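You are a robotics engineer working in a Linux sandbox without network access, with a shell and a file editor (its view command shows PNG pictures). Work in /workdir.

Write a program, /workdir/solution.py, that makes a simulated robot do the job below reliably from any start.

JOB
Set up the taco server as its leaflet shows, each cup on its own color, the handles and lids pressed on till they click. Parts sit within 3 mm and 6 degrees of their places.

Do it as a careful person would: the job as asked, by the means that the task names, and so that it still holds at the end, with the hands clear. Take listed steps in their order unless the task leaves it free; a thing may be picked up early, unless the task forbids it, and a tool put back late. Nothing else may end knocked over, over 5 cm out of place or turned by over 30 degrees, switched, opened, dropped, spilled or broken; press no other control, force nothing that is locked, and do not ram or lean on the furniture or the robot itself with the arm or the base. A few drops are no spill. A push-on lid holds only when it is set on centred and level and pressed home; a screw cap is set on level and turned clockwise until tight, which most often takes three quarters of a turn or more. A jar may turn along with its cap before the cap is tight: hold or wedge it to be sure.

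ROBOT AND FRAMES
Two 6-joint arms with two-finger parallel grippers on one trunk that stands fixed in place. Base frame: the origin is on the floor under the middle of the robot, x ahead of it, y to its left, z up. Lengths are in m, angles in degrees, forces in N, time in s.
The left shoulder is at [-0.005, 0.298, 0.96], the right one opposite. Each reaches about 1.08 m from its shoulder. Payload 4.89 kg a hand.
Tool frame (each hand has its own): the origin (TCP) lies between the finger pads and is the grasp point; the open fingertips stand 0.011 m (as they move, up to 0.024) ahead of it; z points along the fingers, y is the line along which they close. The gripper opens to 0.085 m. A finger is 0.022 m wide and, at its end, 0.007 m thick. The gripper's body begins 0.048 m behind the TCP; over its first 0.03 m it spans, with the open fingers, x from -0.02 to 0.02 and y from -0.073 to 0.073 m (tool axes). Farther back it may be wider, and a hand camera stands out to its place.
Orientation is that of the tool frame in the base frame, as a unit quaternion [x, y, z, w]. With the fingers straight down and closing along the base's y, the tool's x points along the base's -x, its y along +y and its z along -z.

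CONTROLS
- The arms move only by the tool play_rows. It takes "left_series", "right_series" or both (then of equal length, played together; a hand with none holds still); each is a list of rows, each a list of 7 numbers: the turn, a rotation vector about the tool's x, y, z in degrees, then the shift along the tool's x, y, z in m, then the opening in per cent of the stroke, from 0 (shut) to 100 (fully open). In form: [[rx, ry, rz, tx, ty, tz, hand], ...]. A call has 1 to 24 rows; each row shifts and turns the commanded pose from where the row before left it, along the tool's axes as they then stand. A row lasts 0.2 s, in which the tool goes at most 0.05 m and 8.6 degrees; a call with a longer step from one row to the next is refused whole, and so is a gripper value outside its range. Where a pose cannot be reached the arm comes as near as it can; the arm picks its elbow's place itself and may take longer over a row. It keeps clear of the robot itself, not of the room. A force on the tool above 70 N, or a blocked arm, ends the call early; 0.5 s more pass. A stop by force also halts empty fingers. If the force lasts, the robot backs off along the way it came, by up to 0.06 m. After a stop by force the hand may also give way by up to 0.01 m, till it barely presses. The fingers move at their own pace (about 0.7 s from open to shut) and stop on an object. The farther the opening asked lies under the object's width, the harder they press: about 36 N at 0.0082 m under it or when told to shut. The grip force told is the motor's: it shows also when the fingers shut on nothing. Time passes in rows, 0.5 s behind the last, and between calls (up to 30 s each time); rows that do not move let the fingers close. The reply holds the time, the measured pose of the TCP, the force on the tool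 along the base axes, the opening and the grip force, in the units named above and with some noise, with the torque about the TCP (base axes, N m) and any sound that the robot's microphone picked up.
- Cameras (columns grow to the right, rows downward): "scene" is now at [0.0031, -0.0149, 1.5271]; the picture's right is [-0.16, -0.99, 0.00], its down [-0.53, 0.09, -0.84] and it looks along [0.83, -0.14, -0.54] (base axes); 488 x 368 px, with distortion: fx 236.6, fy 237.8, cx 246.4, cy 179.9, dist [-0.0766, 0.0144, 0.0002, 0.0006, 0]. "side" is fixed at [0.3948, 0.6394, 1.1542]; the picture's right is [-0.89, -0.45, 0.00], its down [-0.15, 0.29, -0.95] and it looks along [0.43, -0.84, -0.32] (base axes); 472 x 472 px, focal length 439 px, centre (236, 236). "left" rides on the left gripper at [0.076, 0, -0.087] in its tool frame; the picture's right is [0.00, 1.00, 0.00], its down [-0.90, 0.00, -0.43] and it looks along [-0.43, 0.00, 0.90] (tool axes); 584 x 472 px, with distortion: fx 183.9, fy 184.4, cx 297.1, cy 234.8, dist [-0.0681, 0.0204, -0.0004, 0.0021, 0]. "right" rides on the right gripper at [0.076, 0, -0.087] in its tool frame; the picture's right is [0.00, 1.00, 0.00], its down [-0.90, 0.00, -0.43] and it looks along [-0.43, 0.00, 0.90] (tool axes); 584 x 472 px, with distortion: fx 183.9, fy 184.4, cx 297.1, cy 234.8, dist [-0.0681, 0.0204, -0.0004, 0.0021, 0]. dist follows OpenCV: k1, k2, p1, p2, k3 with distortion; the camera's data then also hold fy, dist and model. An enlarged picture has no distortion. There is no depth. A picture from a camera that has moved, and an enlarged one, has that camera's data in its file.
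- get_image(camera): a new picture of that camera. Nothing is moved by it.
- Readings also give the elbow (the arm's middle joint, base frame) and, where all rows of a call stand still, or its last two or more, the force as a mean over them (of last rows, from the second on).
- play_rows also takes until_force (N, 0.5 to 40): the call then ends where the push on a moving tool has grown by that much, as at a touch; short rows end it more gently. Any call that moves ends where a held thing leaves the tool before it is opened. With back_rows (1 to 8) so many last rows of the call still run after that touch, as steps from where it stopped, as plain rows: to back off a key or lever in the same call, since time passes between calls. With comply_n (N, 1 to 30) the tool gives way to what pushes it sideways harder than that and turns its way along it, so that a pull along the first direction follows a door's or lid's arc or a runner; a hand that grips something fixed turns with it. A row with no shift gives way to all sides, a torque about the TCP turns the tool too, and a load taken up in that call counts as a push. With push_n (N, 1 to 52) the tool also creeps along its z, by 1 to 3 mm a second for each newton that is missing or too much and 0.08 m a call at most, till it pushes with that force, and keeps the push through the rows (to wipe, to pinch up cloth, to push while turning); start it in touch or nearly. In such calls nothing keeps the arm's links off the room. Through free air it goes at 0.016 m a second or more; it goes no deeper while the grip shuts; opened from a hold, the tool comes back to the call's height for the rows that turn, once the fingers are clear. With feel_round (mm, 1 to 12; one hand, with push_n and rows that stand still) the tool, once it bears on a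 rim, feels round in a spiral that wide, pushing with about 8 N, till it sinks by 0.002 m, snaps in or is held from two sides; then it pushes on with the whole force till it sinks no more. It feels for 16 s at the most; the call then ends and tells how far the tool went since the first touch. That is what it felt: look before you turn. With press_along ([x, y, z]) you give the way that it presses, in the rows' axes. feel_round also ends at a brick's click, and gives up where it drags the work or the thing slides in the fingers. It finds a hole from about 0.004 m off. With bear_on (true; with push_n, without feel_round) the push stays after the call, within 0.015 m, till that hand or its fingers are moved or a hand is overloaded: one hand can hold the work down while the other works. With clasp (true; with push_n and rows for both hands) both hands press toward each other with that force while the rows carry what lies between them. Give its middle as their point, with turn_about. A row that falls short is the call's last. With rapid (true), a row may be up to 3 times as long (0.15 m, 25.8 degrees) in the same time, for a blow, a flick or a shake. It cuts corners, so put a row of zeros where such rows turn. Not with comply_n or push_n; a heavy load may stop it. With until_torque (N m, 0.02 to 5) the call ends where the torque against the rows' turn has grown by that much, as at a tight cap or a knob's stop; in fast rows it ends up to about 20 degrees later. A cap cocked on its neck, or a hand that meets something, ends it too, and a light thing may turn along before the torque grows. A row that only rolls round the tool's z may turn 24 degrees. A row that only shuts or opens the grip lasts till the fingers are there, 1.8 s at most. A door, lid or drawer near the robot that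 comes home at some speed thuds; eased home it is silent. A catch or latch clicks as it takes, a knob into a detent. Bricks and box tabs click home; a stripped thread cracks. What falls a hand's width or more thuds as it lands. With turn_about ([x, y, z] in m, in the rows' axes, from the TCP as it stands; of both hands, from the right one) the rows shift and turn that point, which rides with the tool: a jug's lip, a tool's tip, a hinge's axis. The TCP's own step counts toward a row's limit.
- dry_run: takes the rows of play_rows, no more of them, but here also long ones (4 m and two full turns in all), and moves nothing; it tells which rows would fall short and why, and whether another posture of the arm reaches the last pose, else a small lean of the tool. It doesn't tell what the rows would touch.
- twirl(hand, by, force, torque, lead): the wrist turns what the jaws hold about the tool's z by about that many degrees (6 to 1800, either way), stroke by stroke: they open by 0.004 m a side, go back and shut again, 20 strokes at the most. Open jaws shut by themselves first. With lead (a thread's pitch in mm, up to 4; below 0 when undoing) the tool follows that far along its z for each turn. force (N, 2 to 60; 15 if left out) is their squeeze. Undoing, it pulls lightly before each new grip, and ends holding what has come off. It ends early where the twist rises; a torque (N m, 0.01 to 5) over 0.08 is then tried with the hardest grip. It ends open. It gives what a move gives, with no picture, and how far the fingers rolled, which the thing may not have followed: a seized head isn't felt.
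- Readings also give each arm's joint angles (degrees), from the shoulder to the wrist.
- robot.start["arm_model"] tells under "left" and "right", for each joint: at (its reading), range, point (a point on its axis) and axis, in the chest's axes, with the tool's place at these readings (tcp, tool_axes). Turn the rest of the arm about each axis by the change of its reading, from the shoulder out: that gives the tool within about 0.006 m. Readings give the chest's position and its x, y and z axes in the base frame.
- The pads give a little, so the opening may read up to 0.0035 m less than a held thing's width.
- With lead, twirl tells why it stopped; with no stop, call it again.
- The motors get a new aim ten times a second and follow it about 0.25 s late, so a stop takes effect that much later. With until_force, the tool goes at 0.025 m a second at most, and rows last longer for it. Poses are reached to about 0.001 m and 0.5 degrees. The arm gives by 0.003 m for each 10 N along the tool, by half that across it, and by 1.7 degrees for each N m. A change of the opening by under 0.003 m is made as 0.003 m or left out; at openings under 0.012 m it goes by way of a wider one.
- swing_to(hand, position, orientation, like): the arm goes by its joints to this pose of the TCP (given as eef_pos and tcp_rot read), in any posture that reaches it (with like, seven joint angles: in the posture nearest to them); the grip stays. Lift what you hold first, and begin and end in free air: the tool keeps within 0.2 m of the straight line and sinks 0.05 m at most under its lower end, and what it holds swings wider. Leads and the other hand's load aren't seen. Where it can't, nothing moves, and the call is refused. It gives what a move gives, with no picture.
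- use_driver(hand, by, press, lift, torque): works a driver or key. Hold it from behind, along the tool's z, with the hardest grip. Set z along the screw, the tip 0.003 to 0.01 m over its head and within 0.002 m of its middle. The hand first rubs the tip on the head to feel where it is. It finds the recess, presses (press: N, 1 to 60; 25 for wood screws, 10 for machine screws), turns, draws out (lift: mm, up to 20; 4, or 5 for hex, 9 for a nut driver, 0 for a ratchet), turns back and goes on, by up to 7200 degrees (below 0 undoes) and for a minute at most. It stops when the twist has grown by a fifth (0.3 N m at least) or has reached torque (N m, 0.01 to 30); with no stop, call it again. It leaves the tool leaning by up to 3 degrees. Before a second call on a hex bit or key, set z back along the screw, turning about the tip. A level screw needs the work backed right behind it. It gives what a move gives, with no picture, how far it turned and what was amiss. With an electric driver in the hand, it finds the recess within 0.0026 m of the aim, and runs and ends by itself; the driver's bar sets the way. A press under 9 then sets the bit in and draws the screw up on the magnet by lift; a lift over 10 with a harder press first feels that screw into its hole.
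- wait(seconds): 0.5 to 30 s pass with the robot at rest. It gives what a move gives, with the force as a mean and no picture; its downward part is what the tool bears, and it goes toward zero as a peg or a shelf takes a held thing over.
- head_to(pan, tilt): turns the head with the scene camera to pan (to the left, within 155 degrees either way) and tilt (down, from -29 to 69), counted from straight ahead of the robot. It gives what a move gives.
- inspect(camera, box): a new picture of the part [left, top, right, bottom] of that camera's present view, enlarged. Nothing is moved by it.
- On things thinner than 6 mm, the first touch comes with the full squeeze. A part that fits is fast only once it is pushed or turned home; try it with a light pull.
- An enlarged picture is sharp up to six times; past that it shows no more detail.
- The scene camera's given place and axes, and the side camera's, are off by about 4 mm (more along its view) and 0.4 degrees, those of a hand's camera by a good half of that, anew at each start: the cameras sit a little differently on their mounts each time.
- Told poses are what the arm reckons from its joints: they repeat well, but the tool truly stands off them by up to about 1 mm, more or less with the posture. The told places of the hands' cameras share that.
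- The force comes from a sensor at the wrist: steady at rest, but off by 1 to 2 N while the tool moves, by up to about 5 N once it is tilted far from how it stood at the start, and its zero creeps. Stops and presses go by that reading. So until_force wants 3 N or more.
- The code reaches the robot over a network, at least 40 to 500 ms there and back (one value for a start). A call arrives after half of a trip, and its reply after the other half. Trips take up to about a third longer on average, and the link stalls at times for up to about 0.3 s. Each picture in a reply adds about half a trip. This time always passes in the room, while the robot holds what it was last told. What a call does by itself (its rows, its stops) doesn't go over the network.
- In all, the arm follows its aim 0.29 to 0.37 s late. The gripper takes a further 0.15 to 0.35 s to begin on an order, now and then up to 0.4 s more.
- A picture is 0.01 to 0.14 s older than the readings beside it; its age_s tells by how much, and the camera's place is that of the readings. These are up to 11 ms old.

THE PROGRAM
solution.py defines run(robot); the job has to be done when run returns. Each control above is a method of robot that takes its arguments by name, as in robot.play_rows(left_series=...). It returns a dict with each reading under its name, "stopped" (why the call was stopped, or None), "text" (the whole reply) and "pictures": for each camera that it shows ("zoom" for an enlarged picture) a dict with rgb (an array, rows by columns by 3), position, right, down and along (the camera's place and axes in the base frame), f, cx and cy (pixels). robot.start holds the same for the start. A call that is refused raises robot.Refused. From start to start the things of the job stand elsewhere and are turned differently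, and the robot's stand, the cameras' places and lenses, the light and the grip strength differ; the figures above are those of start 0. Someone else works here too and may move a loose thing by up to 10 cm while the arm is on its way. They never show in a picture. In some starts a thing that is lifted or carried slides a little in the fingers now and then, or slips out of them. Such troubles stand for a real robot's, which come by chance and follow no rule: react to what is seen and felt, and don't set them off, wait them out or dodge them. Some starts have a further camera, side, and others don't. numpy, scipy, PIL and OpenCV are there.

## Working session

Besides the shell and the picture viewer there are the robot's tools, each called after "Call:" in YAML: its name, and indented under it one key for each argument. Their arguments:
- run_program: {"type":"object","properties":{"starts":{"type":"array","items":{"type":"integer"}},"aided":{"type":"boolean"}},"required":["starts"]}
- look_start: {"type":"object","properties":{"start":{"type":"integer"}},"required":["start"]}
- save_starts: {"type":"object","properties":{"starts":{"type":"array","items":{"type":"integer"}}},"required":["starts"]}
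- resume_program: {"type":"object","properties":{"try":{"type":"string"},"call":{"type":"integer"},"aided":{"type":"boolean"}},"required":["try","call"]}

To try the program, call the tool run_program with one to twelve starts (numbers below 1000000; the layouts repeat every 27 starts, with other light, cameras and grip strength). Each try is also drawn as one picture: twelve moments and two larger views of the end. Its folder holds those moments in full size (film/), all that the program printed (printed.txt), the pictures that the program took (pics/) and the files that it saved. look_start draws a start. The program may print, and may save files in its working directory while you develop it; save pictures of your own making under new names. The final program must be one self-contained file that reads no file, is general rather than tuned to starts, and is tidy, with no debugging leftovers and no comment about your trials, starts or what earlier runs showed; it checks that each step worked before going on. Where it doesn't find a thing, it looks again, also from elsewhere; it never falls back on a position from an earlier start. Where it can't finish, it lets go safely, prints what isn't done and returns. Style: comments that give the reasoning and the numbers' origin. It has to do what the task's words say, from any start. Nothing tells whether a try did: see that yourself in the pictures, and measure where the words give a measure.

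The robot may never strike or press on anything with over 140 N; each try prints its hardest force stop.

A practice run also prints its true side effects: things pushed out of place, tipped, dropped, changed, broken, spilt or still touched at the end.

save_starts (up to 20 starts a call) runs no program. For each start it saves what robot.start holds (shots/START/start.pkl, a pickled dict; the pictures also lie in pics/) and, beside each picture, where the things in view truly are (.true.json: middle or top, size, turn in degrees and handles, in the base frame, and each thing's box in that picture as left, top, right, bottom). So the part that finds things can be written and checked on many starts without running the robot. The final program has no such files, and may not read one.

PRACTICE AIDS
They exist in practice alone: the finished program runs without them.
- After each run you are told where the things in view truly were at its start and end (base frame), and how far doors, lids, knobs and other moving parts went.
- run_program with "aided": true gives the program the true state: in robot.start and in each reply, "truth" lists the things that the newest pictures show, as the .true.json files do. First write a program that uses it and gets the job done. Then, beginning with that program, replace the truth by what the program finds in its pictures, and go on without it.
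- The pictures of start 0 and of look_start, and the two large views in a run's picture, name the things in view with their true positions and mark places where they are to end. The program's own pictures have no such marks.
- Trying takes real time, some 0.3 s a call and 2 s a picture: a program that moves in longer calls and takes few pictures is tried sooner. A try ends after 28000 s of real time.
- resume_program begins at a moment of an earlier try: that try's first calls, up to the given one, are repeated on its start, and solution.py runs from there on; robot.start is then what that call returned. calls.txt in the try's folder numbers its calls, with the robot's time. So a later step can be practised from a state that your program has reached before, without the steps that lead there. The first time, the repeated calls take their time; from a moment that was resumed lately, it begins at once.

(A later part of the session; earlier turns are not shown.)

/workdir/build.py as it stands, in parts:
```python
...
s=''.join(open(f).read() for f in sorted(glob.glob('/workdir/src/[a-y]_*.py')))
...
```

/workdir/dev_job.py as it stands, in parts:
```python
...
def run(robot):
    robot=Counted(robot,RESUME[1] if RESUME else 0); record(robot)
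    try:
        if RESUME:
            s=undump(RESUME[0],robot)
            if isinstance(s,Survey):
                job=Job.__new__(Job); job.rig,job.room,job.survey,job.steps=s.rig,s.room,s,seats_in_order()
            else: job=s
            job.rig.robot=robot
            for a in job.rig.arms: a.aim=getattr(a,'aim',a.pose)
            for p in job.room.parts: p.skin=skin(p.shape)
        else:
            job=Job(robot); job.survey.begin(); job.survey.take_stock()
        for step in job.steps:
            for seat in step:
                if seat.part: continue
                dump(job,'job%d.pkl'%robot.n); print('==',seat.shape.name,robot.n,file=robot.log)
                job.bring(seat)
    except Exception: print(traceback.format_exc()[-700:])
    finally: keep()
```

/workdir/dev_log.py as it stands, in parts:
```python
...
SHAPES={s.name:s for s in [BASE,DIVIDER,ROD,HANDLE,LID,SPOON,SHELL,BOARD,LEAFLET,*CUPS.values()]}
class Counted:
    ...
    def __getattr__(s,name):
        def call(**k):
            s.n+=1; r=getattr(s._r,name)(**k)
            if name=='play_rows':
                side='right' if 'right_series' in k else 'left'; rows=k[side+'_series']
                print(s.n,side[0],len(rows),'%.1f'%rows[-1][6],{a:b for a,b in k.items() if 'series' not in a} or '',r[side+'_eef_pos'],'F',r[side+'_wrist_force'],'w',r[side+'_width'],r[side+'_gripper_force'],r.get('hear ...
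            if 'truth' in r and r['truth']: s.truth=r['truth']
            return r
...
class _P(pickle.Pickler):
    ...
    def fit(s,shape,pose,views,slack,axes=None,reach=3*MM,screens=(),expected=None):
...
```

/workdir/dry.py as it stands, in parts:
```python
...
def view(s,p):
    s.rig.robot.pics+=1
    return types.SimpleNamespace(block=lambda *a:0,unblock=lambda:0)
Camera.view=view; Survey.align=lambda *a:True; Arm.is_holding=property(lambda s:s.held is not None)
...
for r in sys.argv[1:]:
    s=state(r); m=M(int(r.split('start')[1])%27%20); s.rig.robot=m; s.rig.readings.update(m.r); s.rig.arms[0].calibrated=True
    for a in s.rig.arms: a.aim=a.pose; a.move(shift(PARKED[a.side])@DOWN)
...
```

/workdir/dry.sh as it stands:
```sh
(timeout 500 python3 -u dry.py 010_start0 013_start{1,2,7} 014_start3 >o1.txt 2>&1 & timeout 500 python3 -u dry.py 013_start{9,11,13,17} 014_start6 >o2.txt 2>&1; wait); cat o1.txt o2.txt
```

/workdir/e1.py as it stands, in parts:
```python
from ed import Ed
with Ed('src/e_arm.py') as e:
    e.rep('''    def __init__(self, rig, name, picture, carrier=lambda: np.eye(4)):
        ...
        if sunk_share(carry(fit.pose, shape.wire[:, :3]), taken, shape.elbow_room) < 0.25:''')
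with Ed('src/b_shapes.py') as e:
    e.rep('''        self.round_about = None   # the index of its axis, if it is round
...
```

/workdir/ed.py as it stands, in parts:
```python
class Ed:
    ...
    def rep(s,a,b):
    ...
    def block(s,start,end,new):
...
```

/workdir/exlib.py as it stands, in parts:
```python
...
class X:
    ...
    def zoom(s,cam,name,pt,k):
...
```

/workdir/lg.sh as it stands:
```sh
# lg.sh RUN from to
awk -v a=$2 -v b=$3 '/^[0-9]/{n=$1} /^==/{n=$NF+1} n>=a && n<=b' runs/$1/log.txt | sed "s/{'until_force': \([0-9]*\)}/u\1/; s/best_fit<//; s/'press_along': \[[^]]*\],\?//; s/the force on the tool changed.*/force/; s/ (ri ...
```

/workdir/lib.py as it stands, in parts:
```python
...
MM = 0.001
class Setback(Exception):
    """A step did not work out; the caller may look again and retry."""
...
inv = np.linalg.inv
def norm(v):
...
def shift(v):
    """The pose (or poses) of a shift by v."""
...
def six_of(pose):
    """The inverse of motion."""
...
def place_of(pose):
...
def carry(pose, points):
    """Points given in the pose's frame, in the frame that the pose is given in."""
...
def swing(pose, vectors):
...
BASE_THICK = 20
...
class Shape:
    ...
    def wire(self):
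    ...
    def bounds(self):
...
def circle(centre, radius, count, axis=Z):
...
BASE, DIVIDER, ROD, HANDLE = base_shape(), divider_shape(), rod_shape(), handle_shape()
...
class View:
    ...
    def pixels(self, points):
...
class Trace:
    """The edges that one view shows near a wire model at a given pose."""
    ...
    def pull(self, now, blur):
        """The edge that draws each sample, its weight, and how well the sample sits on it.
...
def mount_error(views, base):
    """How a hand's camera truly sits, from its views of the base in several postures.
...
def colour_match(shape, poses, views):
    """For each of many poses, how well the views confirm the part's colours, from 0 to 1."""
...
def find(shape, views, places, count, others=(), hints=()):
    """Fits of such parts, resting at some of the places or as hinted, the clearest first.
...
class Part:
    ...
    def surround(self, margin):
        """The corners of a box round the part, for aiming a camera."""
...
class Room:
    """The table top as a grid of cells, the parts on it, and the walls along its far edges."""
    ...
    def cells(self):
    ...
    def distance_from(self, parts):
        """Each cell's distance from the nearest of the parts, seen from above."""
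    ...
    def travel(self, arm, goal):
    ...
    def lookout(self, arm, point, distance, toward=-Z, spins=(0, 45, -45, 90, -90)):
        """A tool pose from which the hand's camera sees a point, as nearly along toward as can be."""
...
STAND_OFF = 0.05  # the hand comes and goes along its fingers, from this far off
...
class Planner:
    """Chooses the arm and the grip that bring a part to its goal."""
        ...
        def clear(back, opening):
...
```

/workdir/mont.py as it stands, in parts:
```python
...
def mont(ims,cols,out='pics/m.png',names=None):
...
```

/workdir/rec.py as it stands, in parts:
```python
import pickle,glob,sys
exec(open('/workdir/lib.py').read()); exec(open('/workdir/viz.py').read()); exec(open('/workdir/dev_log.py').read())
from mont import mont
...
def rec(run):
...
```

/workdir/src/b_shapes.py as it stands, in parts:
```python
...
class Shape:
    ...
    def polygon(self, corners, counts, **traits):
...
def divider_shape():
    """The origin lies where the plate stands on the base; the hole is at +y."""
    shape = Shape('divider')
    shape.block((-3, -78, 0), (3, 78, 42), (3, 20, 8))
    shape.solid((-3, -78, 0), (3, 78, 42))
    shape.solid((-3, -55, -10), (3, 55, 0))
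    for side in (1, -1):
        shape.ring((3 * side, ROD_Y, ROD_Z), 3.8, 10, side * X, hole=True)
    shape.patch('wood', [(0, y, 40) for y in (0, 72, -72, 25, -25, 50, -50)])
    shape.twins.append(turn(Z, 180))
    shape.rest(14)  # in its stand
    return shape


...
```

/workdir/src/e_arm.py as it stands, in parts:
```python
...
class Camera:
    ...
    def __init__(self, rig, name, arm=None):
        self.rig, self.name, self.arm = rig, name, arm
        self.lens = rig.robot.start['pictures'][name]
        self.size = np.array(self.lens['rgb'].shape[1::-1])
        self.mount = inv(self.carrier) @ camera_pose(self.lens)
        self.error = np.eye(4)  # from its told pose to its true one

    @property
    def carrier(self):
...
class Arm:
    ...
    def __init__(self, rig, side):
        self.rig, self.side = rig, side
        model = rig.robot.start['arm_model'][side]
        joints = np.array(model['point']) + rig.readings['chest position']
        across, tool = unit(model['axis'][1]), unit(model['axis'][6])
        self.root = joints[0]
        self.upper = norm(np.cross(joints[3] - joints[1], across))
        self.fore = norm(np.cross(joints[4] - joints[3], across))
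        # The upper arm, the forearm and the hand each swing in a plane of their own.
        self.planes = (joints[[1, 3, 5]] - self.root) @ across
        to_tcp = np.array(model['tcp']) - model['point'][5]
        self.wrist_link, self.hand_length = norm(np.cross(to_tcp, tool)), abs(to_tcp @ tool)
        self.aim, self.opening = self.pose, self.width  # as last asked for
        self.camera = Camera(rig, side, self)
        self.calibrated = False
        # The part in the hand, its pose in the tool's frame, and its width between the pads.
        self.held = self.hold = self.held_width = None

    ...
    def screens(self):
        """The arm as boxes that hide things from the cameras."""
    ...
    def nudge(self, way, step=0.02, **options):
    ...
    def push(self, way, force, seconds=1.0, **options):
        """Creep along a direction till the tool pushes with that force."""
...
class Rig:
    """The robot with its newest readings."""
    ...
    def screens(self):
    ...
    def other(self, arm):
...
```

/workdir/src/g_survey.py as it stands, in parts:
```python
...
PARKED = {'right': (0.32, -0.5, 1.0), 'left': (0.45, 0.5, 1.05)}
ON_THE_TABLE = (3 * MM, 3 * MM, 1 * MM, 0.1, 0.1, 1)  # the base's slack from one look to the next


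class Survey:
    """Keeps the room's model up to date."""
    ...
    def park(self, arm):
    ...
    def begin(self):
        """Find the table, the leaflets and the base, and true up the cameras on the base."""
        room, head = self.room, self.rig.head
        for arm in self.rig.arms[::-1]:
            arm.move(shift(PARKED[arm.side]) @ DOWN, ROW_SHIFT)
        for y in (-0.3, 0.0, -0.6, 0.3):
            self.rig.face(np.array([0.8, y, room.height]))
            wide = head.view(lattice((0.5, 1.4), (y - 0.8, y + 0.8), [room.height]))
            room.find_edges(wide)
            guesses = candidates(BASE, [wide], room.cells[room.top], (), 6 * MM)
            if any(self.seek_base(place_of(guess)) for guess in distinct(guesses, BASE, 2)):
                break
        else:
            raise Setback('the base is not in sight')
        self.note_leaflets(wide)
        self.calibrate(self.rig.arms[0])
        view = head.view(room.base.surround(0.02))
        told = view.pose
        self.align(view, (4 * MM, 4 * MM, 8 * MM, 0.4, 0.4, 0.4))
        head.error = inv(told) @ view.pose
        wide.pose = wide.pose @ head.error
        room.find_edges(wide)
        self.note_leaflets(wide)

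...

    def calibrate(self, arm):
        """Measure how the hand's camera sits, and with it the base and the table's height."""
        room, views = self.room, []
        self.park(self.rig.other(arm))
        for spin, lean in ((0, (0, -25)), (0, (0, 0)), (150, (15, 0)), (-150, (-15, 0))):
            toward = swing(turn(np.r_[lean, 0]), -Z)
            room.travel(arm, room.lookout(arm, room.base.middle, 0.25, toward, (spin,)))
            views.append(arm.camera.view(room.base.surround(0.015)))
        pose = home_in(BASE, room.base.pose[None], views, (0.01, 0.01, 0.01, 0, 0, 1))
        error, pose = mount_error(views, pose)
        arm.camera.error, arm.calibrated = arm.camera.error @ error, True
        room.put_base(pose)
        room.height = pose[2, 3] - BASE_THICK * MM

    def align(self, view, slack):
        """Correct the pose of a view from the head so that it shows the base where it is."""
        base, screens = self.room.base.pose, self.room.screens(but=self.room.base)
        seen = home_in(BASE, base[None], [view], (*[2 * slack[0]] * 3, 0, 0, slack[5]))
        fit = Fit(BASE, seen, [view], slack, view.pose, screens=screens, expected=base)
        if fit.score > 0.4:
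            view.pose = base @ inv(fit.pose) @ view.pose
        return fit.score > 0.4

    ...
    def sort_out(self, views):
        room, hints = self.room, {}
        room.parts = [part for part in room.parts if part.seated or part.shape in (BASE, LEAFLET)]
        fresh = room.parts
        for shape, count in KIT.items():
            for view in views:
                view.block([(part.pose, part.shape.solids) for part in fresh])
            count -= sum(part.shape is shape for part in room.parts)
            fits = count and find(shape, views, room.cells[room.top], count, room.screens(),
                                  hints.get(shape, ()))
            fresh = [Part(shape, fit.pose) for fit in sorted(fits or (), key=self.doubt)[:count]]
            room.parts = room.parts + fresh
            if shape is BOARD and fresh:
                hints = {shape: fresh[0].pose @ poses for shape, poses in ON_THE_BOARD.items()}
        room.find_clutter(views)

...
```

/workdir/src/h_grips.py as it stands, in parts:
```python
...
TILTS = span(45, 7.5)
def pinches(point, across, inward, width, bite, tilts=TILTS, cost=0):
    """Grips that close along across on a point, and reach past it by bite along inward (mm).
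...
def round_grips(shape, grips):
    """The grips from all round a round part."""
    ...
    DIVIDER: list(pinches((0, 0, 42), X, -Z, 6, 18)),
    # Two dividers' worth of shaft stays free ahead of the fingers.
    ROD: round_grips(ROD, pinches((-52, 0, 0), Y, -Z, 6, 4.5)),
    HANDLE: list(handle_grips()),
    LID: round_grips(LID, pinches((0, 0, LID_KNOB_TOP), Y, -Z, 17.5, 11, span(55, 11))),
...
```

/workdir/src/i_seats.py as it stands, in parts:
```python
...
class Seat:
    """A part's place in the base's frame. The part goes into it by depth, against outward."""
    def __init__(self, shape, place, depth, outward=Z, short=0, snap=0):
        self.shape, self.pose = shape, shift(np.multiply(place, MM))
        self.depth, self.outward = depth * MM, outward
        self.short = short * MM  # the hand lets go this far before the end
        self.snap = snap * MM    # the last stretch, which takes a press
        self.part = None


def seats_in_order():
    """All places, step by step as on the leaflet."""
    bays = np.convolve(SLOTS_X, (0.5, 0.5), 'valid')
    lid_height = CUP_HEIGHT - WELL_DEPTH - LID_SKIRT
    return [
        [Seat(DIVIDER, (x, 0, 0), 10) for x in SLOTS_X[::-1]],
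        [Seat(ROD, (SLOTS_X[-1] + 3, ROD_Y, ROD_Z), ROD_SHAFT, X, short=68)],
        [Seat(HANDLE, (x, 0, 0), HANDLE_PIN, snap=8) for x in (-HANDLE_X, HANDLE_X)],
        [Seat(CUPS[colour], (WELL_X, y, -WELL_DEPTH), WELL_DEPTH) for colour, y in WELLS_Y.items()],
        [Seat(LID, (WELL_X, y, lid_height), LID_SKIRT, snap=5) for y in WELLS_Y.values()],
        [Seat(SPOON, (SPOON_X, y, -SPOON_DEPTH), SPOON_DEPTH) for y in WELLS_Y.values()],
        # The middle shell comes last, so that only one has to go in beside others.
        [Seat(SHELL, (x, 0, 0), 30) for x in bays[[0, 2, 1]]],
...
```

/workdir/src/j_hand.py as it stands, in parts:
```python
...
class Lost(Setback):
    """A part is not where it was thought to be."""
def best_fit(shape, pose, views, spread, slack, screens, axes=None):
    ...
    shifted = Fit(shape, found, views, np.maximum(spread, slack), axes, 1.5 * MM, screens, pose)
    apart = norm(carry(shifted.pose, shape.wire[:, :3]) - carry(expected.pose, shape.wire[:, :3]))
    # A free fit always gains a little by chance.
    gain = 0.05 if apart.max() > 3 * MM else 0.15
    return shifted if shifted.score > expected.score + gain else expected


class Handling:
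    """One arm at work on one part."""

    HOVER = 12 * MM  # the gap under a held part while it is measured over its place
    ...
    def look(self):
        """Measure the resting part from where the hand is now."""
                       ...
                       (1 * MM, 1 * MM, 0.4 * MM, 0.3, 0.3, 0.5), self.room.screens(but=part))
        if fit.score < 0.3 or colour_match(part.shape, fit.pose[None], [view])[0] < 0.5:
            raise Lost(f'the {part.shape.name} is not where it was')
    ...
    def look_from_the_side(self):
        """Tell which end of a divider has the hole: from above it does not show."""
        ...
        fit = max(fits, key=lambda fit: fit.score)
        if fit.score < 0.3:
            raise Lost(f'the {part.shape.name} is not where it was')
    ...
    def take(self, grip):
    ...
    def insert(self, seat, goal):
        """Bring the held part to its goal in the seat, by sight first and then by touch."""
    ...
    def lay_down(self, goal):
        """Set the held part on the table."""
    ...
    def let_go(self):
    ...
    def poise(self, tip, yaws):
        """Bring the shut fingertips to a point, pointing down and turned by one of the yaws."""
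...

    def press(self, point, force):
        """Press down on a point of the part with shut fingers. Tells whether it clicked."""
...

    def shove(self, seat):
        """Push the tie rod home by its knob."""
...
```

View /workdir/runs/017_start3/film.png

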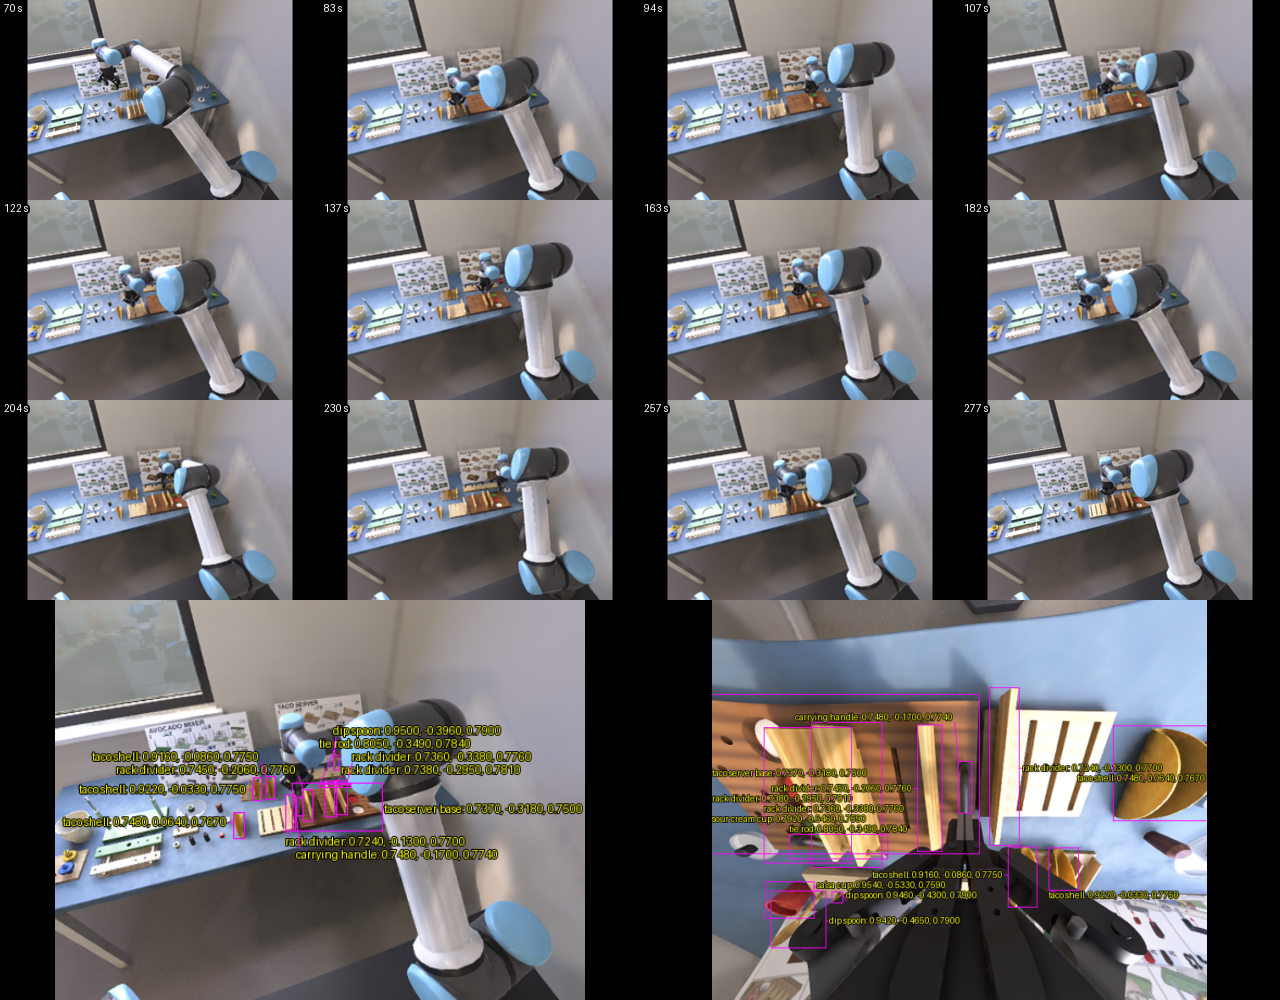

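```bash
cd /workdir && python3 - <<'E'
from ed import Ed
with Ed('g_survey.py') as e:
    e.rep('''        self.calibrate(self.rig.arms[0])
        view = head.view(room.base.surround(0.02))
        told = view.pose
        self.align(view, (4 * MM, 4 * MM, 8 * MM, 0.4, 0.4, 0.4))
        head.error = inv(told) @ view.pose
''','''        self.measure_base(self.rig.arms[0])
        self.true_up(head)
''')
    e.rep("def calibrate(self, arm):","def measure_base(self, arm):")
    e.rep("        self.park(self.rig.other(arm))\n","")
    e.rep('''        error, pose = mount_error(views, pose)
        arm.camera.error, arm.calibrated = arm.camera.error @ error, True
''','''        arm.camera.error, pose = mount_error(views, pose)
        arm.camera.trued = True
''')
    e.rep('''    def align(self, view, slack):
        """Correct the pose of a view from the head so that it shows the base where it is."""
''','''    def true_up(self, camera):
        """Measure how a camera sits, from one view of the base, whose pose is known."""
        room = self.room
        if camera.arm:
            room.travel(camera.arm, room.lookout(camera.arm, room.base.middle, 0.3))
        view = camera.view(room.base.surround(0.02))
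        told = view.pose
        camera.trued = self.align(view, (4 * MM, 4 * MM, 8 * MM, 0.4, 0.4, 0.4))
        camera.error = inv(told) @ view.pose

    def align(self, view, slack):
        """Correct the pose of a view so that it shows the base where it is."""
''')
    e.rep('''ON_THE_TABLE = (3 * MM, 3 * MM, 1 * MM, 0.1, 0.1, 1)  # the base's slack from one look to the next
''','')
    e.rep('''        fresh = room.parts
''','''        fresh = room.parts
        # A part that slipped may also have fallen onto the base.
        places = room.cells + Z * BASE_THICK * MM * (room.distance_from([room.base]) < 6 * MM)[..., None]
''')
    e.rep('''find(shape, views, room.cells[room.top], count, room.screens(),''','''find(shape, views, places[room.top], count, room.screens(),''')
with Ed('e_arm.py') as e:
    e.rep("        self.calibrated = False\n","")
    e.rep("to its true one\n","to its true one\n        self.trued = False\n")
with Ed('j_hand.py') as e:
    e.rep("        if fit.score < 0.3 or colour_match(part.shape, fit.pose[None], [view])[0] < 0.5:","        if fit.score < 0.3:")
    e.block('''    def press(self''','''    def shove''','''    def press(self, forces):
        """Press on the part's top with shut fingers, ever harder. Tells whether it clicked."""
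        arm, part, sounds = self.arm, self.part, self.room.rig.sounds
        self.poise(carry(part.pose, part.shape.bounds[1] * Z) + 8 * MM * Z, (0, 90, 180, 270))
        arm.nudge(-20 * MM * Z, 3 * MM, until_force=self.TOUCH)
        for force in forces:
            if 'snap' not in str(sounds):
                arm.push(-Z, force, 1.6)
        arm.nudge(20 * MM * Z)
        arm.nudge(STAND_OFF * Z)
        return 'snap' in str(sounds)

''')
with Ed('i_seats.py') as e:
    e.rep('''        self.part = None
''','''        self.part = None

    def misfit(self, base):
        """How far its part is from the place, and by what angle it is turned from it."""
        shape, pose = self.shape, inv(base.pose @ self.pose) @ self.part.pose
        angle = min(norm(six_of(pose @ alike)[3:]) for alike in shape.alike)
        if shape.round_about is not None:
            angle = np.degrees(np.arccos(min(pose[shape.round_about, shape.round_about], 1)))
        return norm(carry(pose, shape.middle) - shape.middle), angle
''')
with Ed('dev_log.py') as e:
    e.rep("r['text'].split('time_s')[0][:300].replace('\\n',' ') if 'push_n' in k else ''","{a:b for a,b in r.items() if a not in s.start and a not in ('heard','truth')} if 'push_n' in k else ''")
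E
cat > src/k_job.py <<'E'
# --------------------------------------------------------------------------
# The job
# --------------------------------------------------------------------------

class Job:
    ATTEMPTS = 8  # at each place
    # Push fits take up to 45 N.
    PRESSES = (15, 25, 35, 45, 52)

    def __init__(self, robot):
        self.rig = Rig(robot)
        self.room = Room(self.rig)
        self.survey = Survey(self.room)
        self.steps = seats_in_order()

    def handling(self, part, arm=None):
        arm = arm or self.rig.arms[0]
        self.survey.park(self.rig.other(arm))
        if not arm.camera.trued:
            self.survey.true_up(arm.camera)
        return Handling(self.survey, arm, part)

    def bring(self, seat):
        """Fetch a part and put it into the seat, laying it down on the way if no one grip does."""
        room = self.room
        parts = [part for part in room.parts if part.shape is seat.shape and not part.seated]
        if not parts:
            raise Lost(f'no {seat.shape.name} is in sight')
        part = parts[0]
        if part.shape is DIVIDER:
            self.handling(part).look_from_the_side()
        for _ in range(3):
            goal = room.base.pose @ shift(seat.short * seat.outward) @ seat.pose
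            outward = swing(room.base.pose, seat.outward) * (seat.depth - seat.short + Handling.HOVER)
            transfer = Planner(room, part).transfer(goal, outward)
            if not transfer:
                raise Lost(f'no grip serves for the {part.shape.name}')
            hand = self.handling(part, transfer.arm)
            hand.take(transfer.grip)
            if np.allclose(place_of(transfer.goal), place_of(goal)):
                self.rig.sounds.clear()
                hand.insert(seat, transfer.goal)
                hand.let_go()
                part.seated, seat.part = True, part
                return hand
            hand.lay_down(transfer.goal)
            hand.let_go()
        raise Setback(f'no grip serves for the {part.shape.name}')

    def finish(self, seat, hand):
        part, base = seat.part, self.room.base
        hand.look()
        if part.shape is ROD:
            hand.shove(seat)
            hand.look()
        if seat.snap:
            print('click', hand.press(self.PRESSES))
            part.pose = base.pose @ seat.pose
            hand.look()
        print(part.shape.name, 'misfit %.4f %.1f' % seat.misfit(base))

    def install(self, seat):
        self.finish(seat, self.bring(seat))
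E
sed -i 's/job.bring(seat)/job.install(seat)/' dev_job.py dry.py; sed -i "s/s.rig.arms\[0\].calibrated=True/s.rig.arms[0].camera.trued=True; s.rig.arms[1].camera.trued=False/; s/block=lambda/pose=np.eye(4),block=lambda/; s/'click'/'snap'/" dry.py; python3 build.py dev_log.py dev_job.py; bash dry.sh | grep -v "^  "
```

```text
handle Traceback (most recent call last):
rec.Setback: the right arm finds no clear way

010_start0 91 32 656 7s
013_start1 228 86 1423 5s
013_start2 239 87 1510 7s
handle Traceback (most recent call last):
rec.Setback: the right arm finds no clear way

013_start7 84 31 565 3s
014_start3 230 86 1441 5s
013_start9 238 87 1524 7s
013_start11 252 89 1644 9s
013_start13 241 86 1727 5s
013_start17 241 87 1581 6s
014_start6 229 86 1429 4s
```

Call:
run_program:
  starts: [6]
  aided: true

```text
start 6: the program ran to its end; ended at 238 s after 128 calls; force stops 0; side effects: none; picture: runs/018_start6/film.png
truly, at the start (base frame, m): taco server base middle [0.741, -0.327, 0.75], turned -94.0 degrees; rack divider middle [0.667, -0.001, 0.77], turned -83.0 degrees; rack divider middle [0.671, -0.036, 0.77], turned -83.0 degrees; rack divider middle [0.675, -0.072, 0.77], turned -83.0 degrees; rack divider middle [0.68, -0.108, 0.77], turned -83.0 degrees; taco shell middle [0.839, 0.002, 0.775], turned -60.0 degrees; taco shell middle [0.931, 0.082, 0.767], turned -89.0 degrees; taco shell middle [0.893, -0.091, 0.775], turned -60.0 degrees; tie rod middle [0.888, -0.332, 0.766], turned -179.0 degrees; guacamole cup middle [0.645, -0.589, 0.759], turned -171.0 degrees; dip spoon middle [0.929, -0.392, 0.79], turned -89.0 degrees; salsa cup middle [0.986, -0.553, 0.759], turned -151.0 degrees; dip spoon middle [0.929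, -0.427, 0.79], turned -89.0 degrees; sour cream cup middle [0.747, -0.558, 0.759], turned 82.0 degrees; dip spoon middle [0.93, -0.462, 0.79], turned -89.0 degrees; carrying handle middle [0.926, -0.217, 0.771], turned 1.0 degrees
truly, at the end (base frame, m): taco server base middle [0.741, -0.327, 0.75], turned -94.0 degrees; rack divider middle [0.74, -0.347, 0.776], turned -94.0 degrees; rack divider middle [0.741, -0.305, 0.781], turned -94.0 degrees; rack divider middle [0.748, -0.215, 0.776], turned -94.0 degrees; rack divider middle [0.745, -0.259, 0.776], turned -94.0 degrees; taco shell middle [0.839, 0.002, 0.775], turned -60.0 degrees; taco shell middle [0.931, 0.082, 0.767], turned -89.0 degrees; taco shell middle [0.893, -0.091, 0.775], turned -60.0 degrees; tie rod middle [0.808, -0.357, 0.785], turned -136.0 degrees; guacamole cup middle [0.645, -0.589, 0.759], turned -171.0 degrees; dip spoon middle [0.928, -0.392, 0.79], turned -89.0 degrees; salsa cup middle [0.986, -0.553, 0.759], turned -151.0 degrees; dip spoon middle [0.929, -0.427, 0.79], turned -89.0 degrees; sour cream cup middle [0.747, -0.558, 0.759], turned 82.0 degrees; dip spoon middle [0.93, -0.462, 0.79], turned -89.0 degrees; carrying handle middle [0.926, -0.217, 0.771], turned 1.0 degrees
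divider to go -0.2
divider misfit 0.0003 0.4
divider to go 5.6
   felt, to go -2.6
divider misfit 0.0026 0.3
divider to go -0.3
divider misfit 0.0004 0.3
divider to go 7.7
   felt, to go -0.6
divider misfit 0.0008 0.5
tie rod to go -0.9
shove left 16.3
Traceback (most recent call last):
  File "solution.py", line 1960, in run
    job.install(seat)
    ~~~~~~~~~~~^^^^^^
  File "solution.py", line 1894, in install
    self.finish(seat, self.bring(seat))
    ~~~~~~~~~~~^^^^^^^^^^^^^^^^^^^^^^^^
  File "solution.py", line 1886, in finish
    hand.look()
    ~~~~~~~~~^^
  File "solution.py", line 1693, in look
    raise Lost(f'the {part.shape.name} is not where it was')
<run_path>.Lost: the tie rod is not where it was
```

```bash
cd /workdir && bash lg.sh 018_start6 68 78 330| grep -v "fit base"; bash lg.sh 018_start6 105 130 330| grep -v "fit base"; cat > tr.py <<'E'
from rec import *
V,F=rec(sys.argv[1]); np.set_printoptions(precision=4)
last=None
for n,v in V.items():
    T=[t for t in (v.truth or []) if sys.argv[2] in t['name']]
    s=str(sorted([(tuple(t['centre']),round(t['yaw'],1)) for t in T],key=lambda t:t[0][1])[:int(sys.argv[3])])
    if s!=last: print(n,s)
    last=s
print(T[:1])
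E
python3 tr.py 018_start6 divider 2
```

```text
70 r 2 .0 [.7429, -.3045, .8253] F [-.3, .5, -.3] w .006 33.1 
71 r 7 .0 u6 [.7429, -.3034, .8156] F [-.8, 1.1, .4] w .006 33.4 stopped in row 6: force
72 r 5 .0 {'push_n': 14, 'feel_round': 3} [.7424, -.3038, .8074] F [-.6, .5, 2.2] w .006 34.0 stopped in row 5: it sank and bears again, or is held from two sides; the commanded pose is now the measured one {'left_mean force': [-.3, .38, .25], 'right_mean force': [-.81, .86, 8.52], "right joints allow a turn about the tool's z o
73 r 1 21.1 [.7424, -.3039, .8074] F [.0, .0, .2] w .018 .0 
74 r 6 21.1 [.7417, -.3031, .8572] F [-.1, .2, -.1] w .018 .2 
 fit divider look .96 [56] [ .9 .3 0. -0. 0. -.3]
 fit divider look .96 [55] [ .9 .3 0. -0. 0. -.3]
== divider 75
76 r 10 21.1 [.7467, -.1779, .8514] F [-.1, -.4, 1.2] w .018 .1 
 fit divider look_from_the_side .79 [92] [ 0. .1 -0. -0. 0. 0. ]
 fit divider look_from_the_side .79 [92] [ 0. .1 -0. -0. 0. 0. ]
 fit divider look_from_the_side .71 [92] [ 0. -.1 -0. 0. -0. 0. ]
 fit divider look_from_the_side .71 [92] [-0. -.1 -0. 0. -0. 0. ]
78 r 9 25.8 [.6806, -.1095, .8518] F [.1, .1, .0] w .0219 .1 
 fit divider look .98 [41] [ .6 -.2 0. 0. 0. 0. ]
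 fit divider look .98 [41] [ .6 -.2 0. 0. 0. 0. ]
105 r 5 .0 {'push_n': 14, 'feel_round': 3} [.7487, -.2163, .8076] F [-.8, .0, 1.6] w .006 33.3 stopped in row 5: it sank and bears again, or is held from two sides; the commanded pose is now the measured one {'left_mean force': [-.35, .56, .02], 'right_mean force': [-.96, .36, 7.35], "right joints allow a turn about the tool's z
106 r 1 21.1 [.7487, -.2162, .8076] F [-.3, .1, -.3] w .018 .1 
107 r 7 21.1 [.7492, -.2163, .857] F [-.1, -.2, -.3] w .018 .0 
 fit divider look .99 [41] [ .3 -.3 0. 0. 0. -.1]
 fit divider look .99 [41] [ .4 -.4 0. 0. 0. -.1]
== tie rod 108
109 r 15 25.8 [.8873, -.3469, .8343] F [.5, .2, -.5] w .0219 .0 
 fit tie rod look .53 [79] [-0. -.3 -.1 -0. 0. -.2]
 fit tie rod look .58 [79] [ 0. -.2 -.1 0. 0. -.8]
111 r 4 21.1 [.8873, -.3467, .8356] F [.1, -.3, .2] w .018 .1 
112 r 4 21.1 u10 [.887, -.3469, .7852] F [.1, .0, -.2] w .018 .1 
113 r 1 .0 [.8871, -.3469, .7854] F [.8, -.3, -.2] w .006 32.5 
114 r 5 .0 [.887, -.3469, .8092] F [.0, .0, -.3] w .006 32.9 
115 r 12 .0 [.8004, -.462, .805] F [-.1, -.8, -.2] w .006 32.6 
 fit tie rod sight .55 [29, 58] [ .1 -.1 .1 0. 0. -.1]
 fit tie rod sight .59 [29, 58] [ .5 -.3 .4 -.1 .5 -.2]
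118 r 2 .0 [.8018, -.4545, .8051] F [-.3, -.1, -.2] w .006 32.8 
119 r 24 .0 u6 [.8067, -.383, .8053] F [-.3, .1, -.7] w .006 32.4 
120 r 5 .0 u6 [.8073, -.3709, .8052] F [-.4, -.5, -.6] w .006 33.4 
121 r 1 21.1 [.8073, -.3709, .8052] F [-.2, -.4, -.5] w .018 .2 
122 r 6 21.1 [.8072, -.3709, .8554] F [.1, -.3, .0] w .018 .1 
 fit tie rod look .24 [73] [ .3 .2 .1 -0. -0. 0. ]
 fit tie rod look .47 [73] [ 1. 1.5 0. 0. -0. 1.9]
124 r 8 .0 [.8013, -.4585, .8022] F [-.7, -.6, .0] w .0 28.1 
125 r 21 .0 u4 [.805, -.399, .8045] F [.2, .7, 2.2] w .0 28.0 stopped in row 17: force
126 r 2 .0 [.8047, -.4035, .8035] F [-.7, -.4, .9] w .0 27.8 
127 r 4 .0 [.8048, -.4033, .853] F [.1, .3, .0] w .0 27.9 
 fit tie rod look .22 [62] [ 0. -.6 -0. -0. 0. -.1]
 fit tie rod look .27 [62] [ .1 .4 -0. -0. 0. 2.1]
5 [((0.68, -0.108, 0.77), -83.0), ((0.675, -0.072, 0.77), -83.0)]
52 [((0.74, -0.346, 0.799), -94.0), ((0.68, -0.108, 0.77), -83.0)]
58 [((0.74, -0.347, 0.776), -94.0), ((0.68, -0.108, 0.77), -83.0)]
68 [((0.74, -0.347, 0.776), -94.0), ((0.742, -0.304, 0.799), -94.0)]
75 [((0.74, -0.347, 0.776), -94.0), ((0.742, -0.303, 0.776), -94.0)]
123 [((0.74, -0.347, 0.776), -94.0), ((0.741, -0.305, 0.781), -94.0)]
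[{'name': 'rack divider', 'centre': [0.74, -0.347, 0.776], 'size': [0.006, 0.156, 0.052], 'yaw': -94.0, 'tilt': 0, 'foot_top_z': [0.75, 0.802]}]
```

```bash
cd /workdir && python3 show.py 018_start6 3 110 116 117 123 128; python3 -c "
from rec import *
V,F=rec('018_start6')
for n in (116,123,128): print([t for t in V[n].truth if 'rod' in t['name'] or t['centre'][2]==.781])"
```

```text
[{'name': 'tie rod', 'centre': [0.802, -0.448, 0.786], 'size': [0.016, 0.016, 0.162], 'yaw': 175.0, 'tilt': 90, 'foot_top_z': [0.777, 0.795]}]
[{'name': 'rack divider', 'centre': [0.741, -0.305, 0.781], 'size': [0.006, 0.156, 0.052], 'yaw': -94.0, 'tilt': 6, 'foot_top_z': [0.751, 0.811]}, {'name': 'tie rod', 'centre': [0.808, -0.357, 0.785], 'size': [0.016, 0.016, 0.162], 'yaw': -135.0, 'tilt': 78, 'foot_top_z': [0.758, 0.811]}]
[{'name': 'rack divider', 'centre': [0.741, -0.305, 0.781], 'size': [0.006, 0.156, 0.052], 'yaw': -94.0, 'tilt': 6, 'foot_top_z': [0.751, 0.811]}, {'name': 'tie rod', 'centre': [0.808, -0.357, 0.785], 'size': [0.016, 0.016, 0.162], 'yaw': -136.0, 'tilt': 78, 'foot_top_z': [0.758, 0.811]}]
```

View /workdir/pics/m.png

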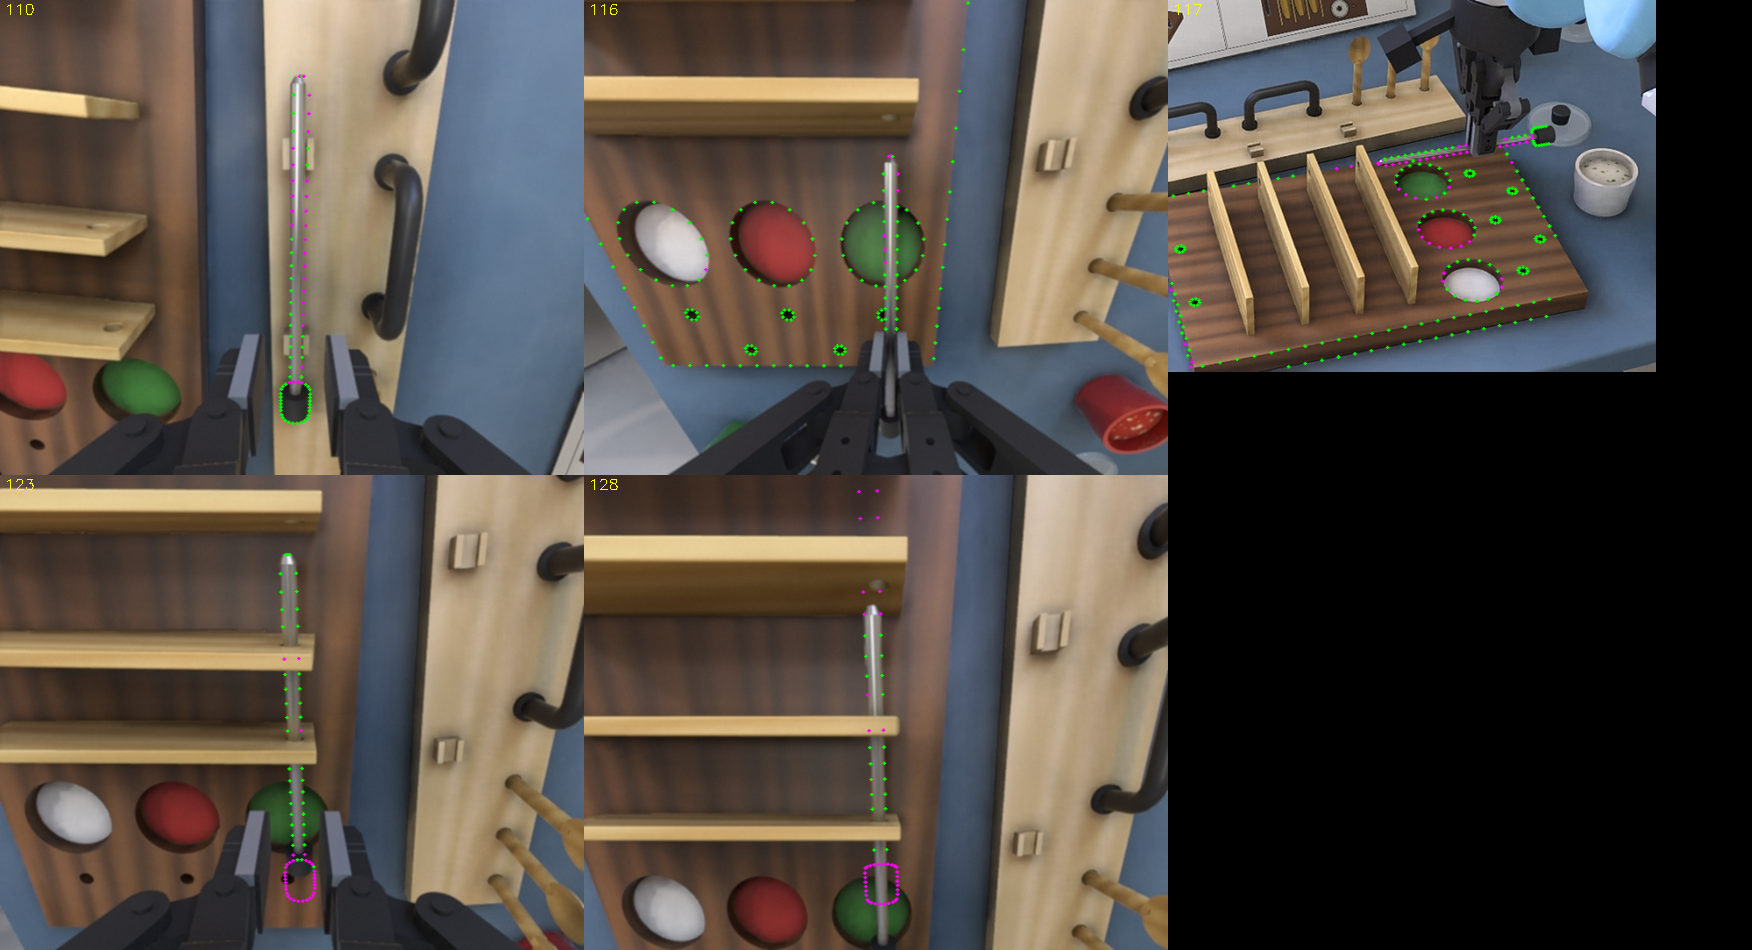

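```bash
cd /workdir && grep "divider best_fit<sight" runs/018_start6/log.txt | cut -c30-; cat > zoom.py <<'E'
# zoom.py RUN shape n... : enlarged crops with the first (expected) fit
from rec import *
V,F=rec(sys.argv[1]); sh=SHAPES[sys.argv[2]]; ims=[]
for n in map(int,sys.argv[3:]):
    f=[f for f in F if f['shape']==sh.name and n in dict(f['views'])][0]; v=V[n]; v.pose=dict(f['views'])[n]
    tr=Trace(sh,f['pose'],v,2*MM,f['screens']); h=tr.pull(np.zeros(len(tr.points)),.6*MM)[2]
    P=tr.pixels if len(tr.pixels)>3 else v.pixels(carry(f['pose'],sh.wire[:,:3]))
    size=400; k=size/(np.ptp(P,axis=0).max()*1.15+10); p=(P.min(0)+P.max(0))/2
    M=np.array([[k,0,size/2-k*p[0]],[0,k,size/2-k*p[1]]]); im=cv2.warpAffine(v.rgb.astype(np.uint8),M,(size,size),flags=cv2.INTER_CUBIC)
    for q,a in zip(tr.pixels@M[:,:2].T+M[:,2],h): cv2.circle(im,(int(q[0]*16),int(q[1]*16)),16,(0,255,0) if a>.5 else (255,0,255),-1,cv2.LINE_AA,4)
    ims.append(im)
mont(ims,4,names=sys.argv[3:])
E
python3 zoom.py 018_start6 divider 68 69 52 53
```

```text
 0.64 [19, 52] [0.1 0.  0.  0.  0.1 0. ]
 0.69 [19, 49] [ 0.3  1.3  2.4  1.9 -0.4  0.1]
 0.69 [21, 52] [ 0.1 -0.   0.  -0.   0.1  0.1]
 0.74 [34, 53] [-0.6 -0.8 -1.5 -1.1  1.2  0.2]
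 0.71 [19, 50] [-0.  -0.   0.  -0.   0.1  0. ]
 0.75 [31, 52] [-0.6 -0.7 -1.  -0.9  1.2 -0. ]
 0.73 [19, 49] [ 0.1 -0.   0.  -0.   0.3  0.3]
 0.76 [19, 49] [-0.5 -0.1  0.1 -0.1  1.   0.5]
```

View /workdir/pics/m.png

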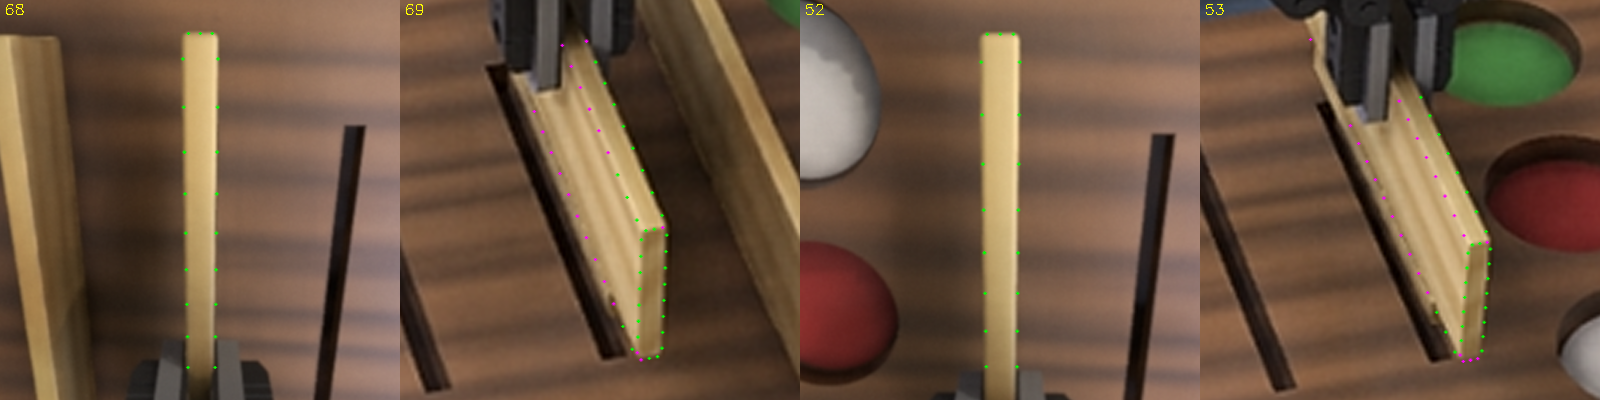

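```bash
cd /workdir && python3 - <<'E'
from ed import Ed
with Ed('b_shapes.py') as e:
    e.rep("(3, 78, 42), (3, 20, 8))","(3, 78, 42), (4, 20, 8))")
    e.rep('''3.8, 10, side * X, hole=True)
''','''3.8, 10, side * X, hole=True)
        shape.polygon([(2.7 * side, y, z) for y, z in ((55, 0), (55, -9.6), (-55, -9.6), (-55, 0))],
                      (2, 10, 2), faces=(side * X, side * X))
''')
with Ed('j_hand.py') as e:
    e.block("    apart = norm(carry(shifted","\n\nclass Handling","""    # A free fit always gains a little by chance.
    return shifted if shifted.score > expected.score + 0.12 else expected
""")
with Ed('h_grips.py') as e:
    e.rep('''    # Two dividers' worth of shaft stays free ahead of the fingers.
    ROD: round_grips(ROD, pinches((-52, 0, 0), Y, -Z, 6, 4.5)),
''','''    # The rod is held close to its knob; upright pads have to stay above its rest on the board.
    ROD: round_grips(ROD, [*pinches((-13, 0, 0), Y, -Z, 6, 2.2, [0], 40),
                           *pinches((-17, 0, 0), Y, -Z, 6, 4.5, TILTS[abs(TILTS) > 20])]),
''')
with Ed('i_seats.py') as e:
    e.rep("        [Seat(ROD,","        # The knob is heavy: let go of sooner, the rod would lever a divider out of its slot.\n        [Seat(ROD,")
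    e.rep("short=68","short=42")
with Ed('dev_log.py') as e:
    e.rep("{a:b for a,b in r.items() if a not in s.start and a not in ('heard','truth')} if 'push_n' in k else ''","r.get(side+'_mean force') if 'push_n' in k else ''")
E
sed -i 's/; the commanded pose is now the measured one//' lg.sh; sed -i 's/s\/ (right hand)\/\/;/s\/ (right hand)\/\/; s\/; the commanded pose is now the measured one\/\/;/' lg.sh
python3 build.py dev_log.py dev_job.py; bash t25.sh rod
```

```text
010_start0 8s   tie rod: r31(w6 t30/30) 
013_start1 2s   tie rod: r31(w6 t30/30) 
013_start2 4s   tie rod: r32(w6 t30/30) 
013_start7 5s   tie rod: r32(w6 t30/30) 
014_start3 3s   tie rod: r32(w6 t30/30) 
013_start9 5s   tie rod: r32(w6 t30/30) 
013_start11 6s   tie rod: r32(w6 t30/30) 
013_start13 2s   tie rod: r31(w6 t30/30) 
013_start17 4s   tie rod: r32(w6 t30/30) 
014_start6 3s   tie rod: r32(w6 t30/30) 
```

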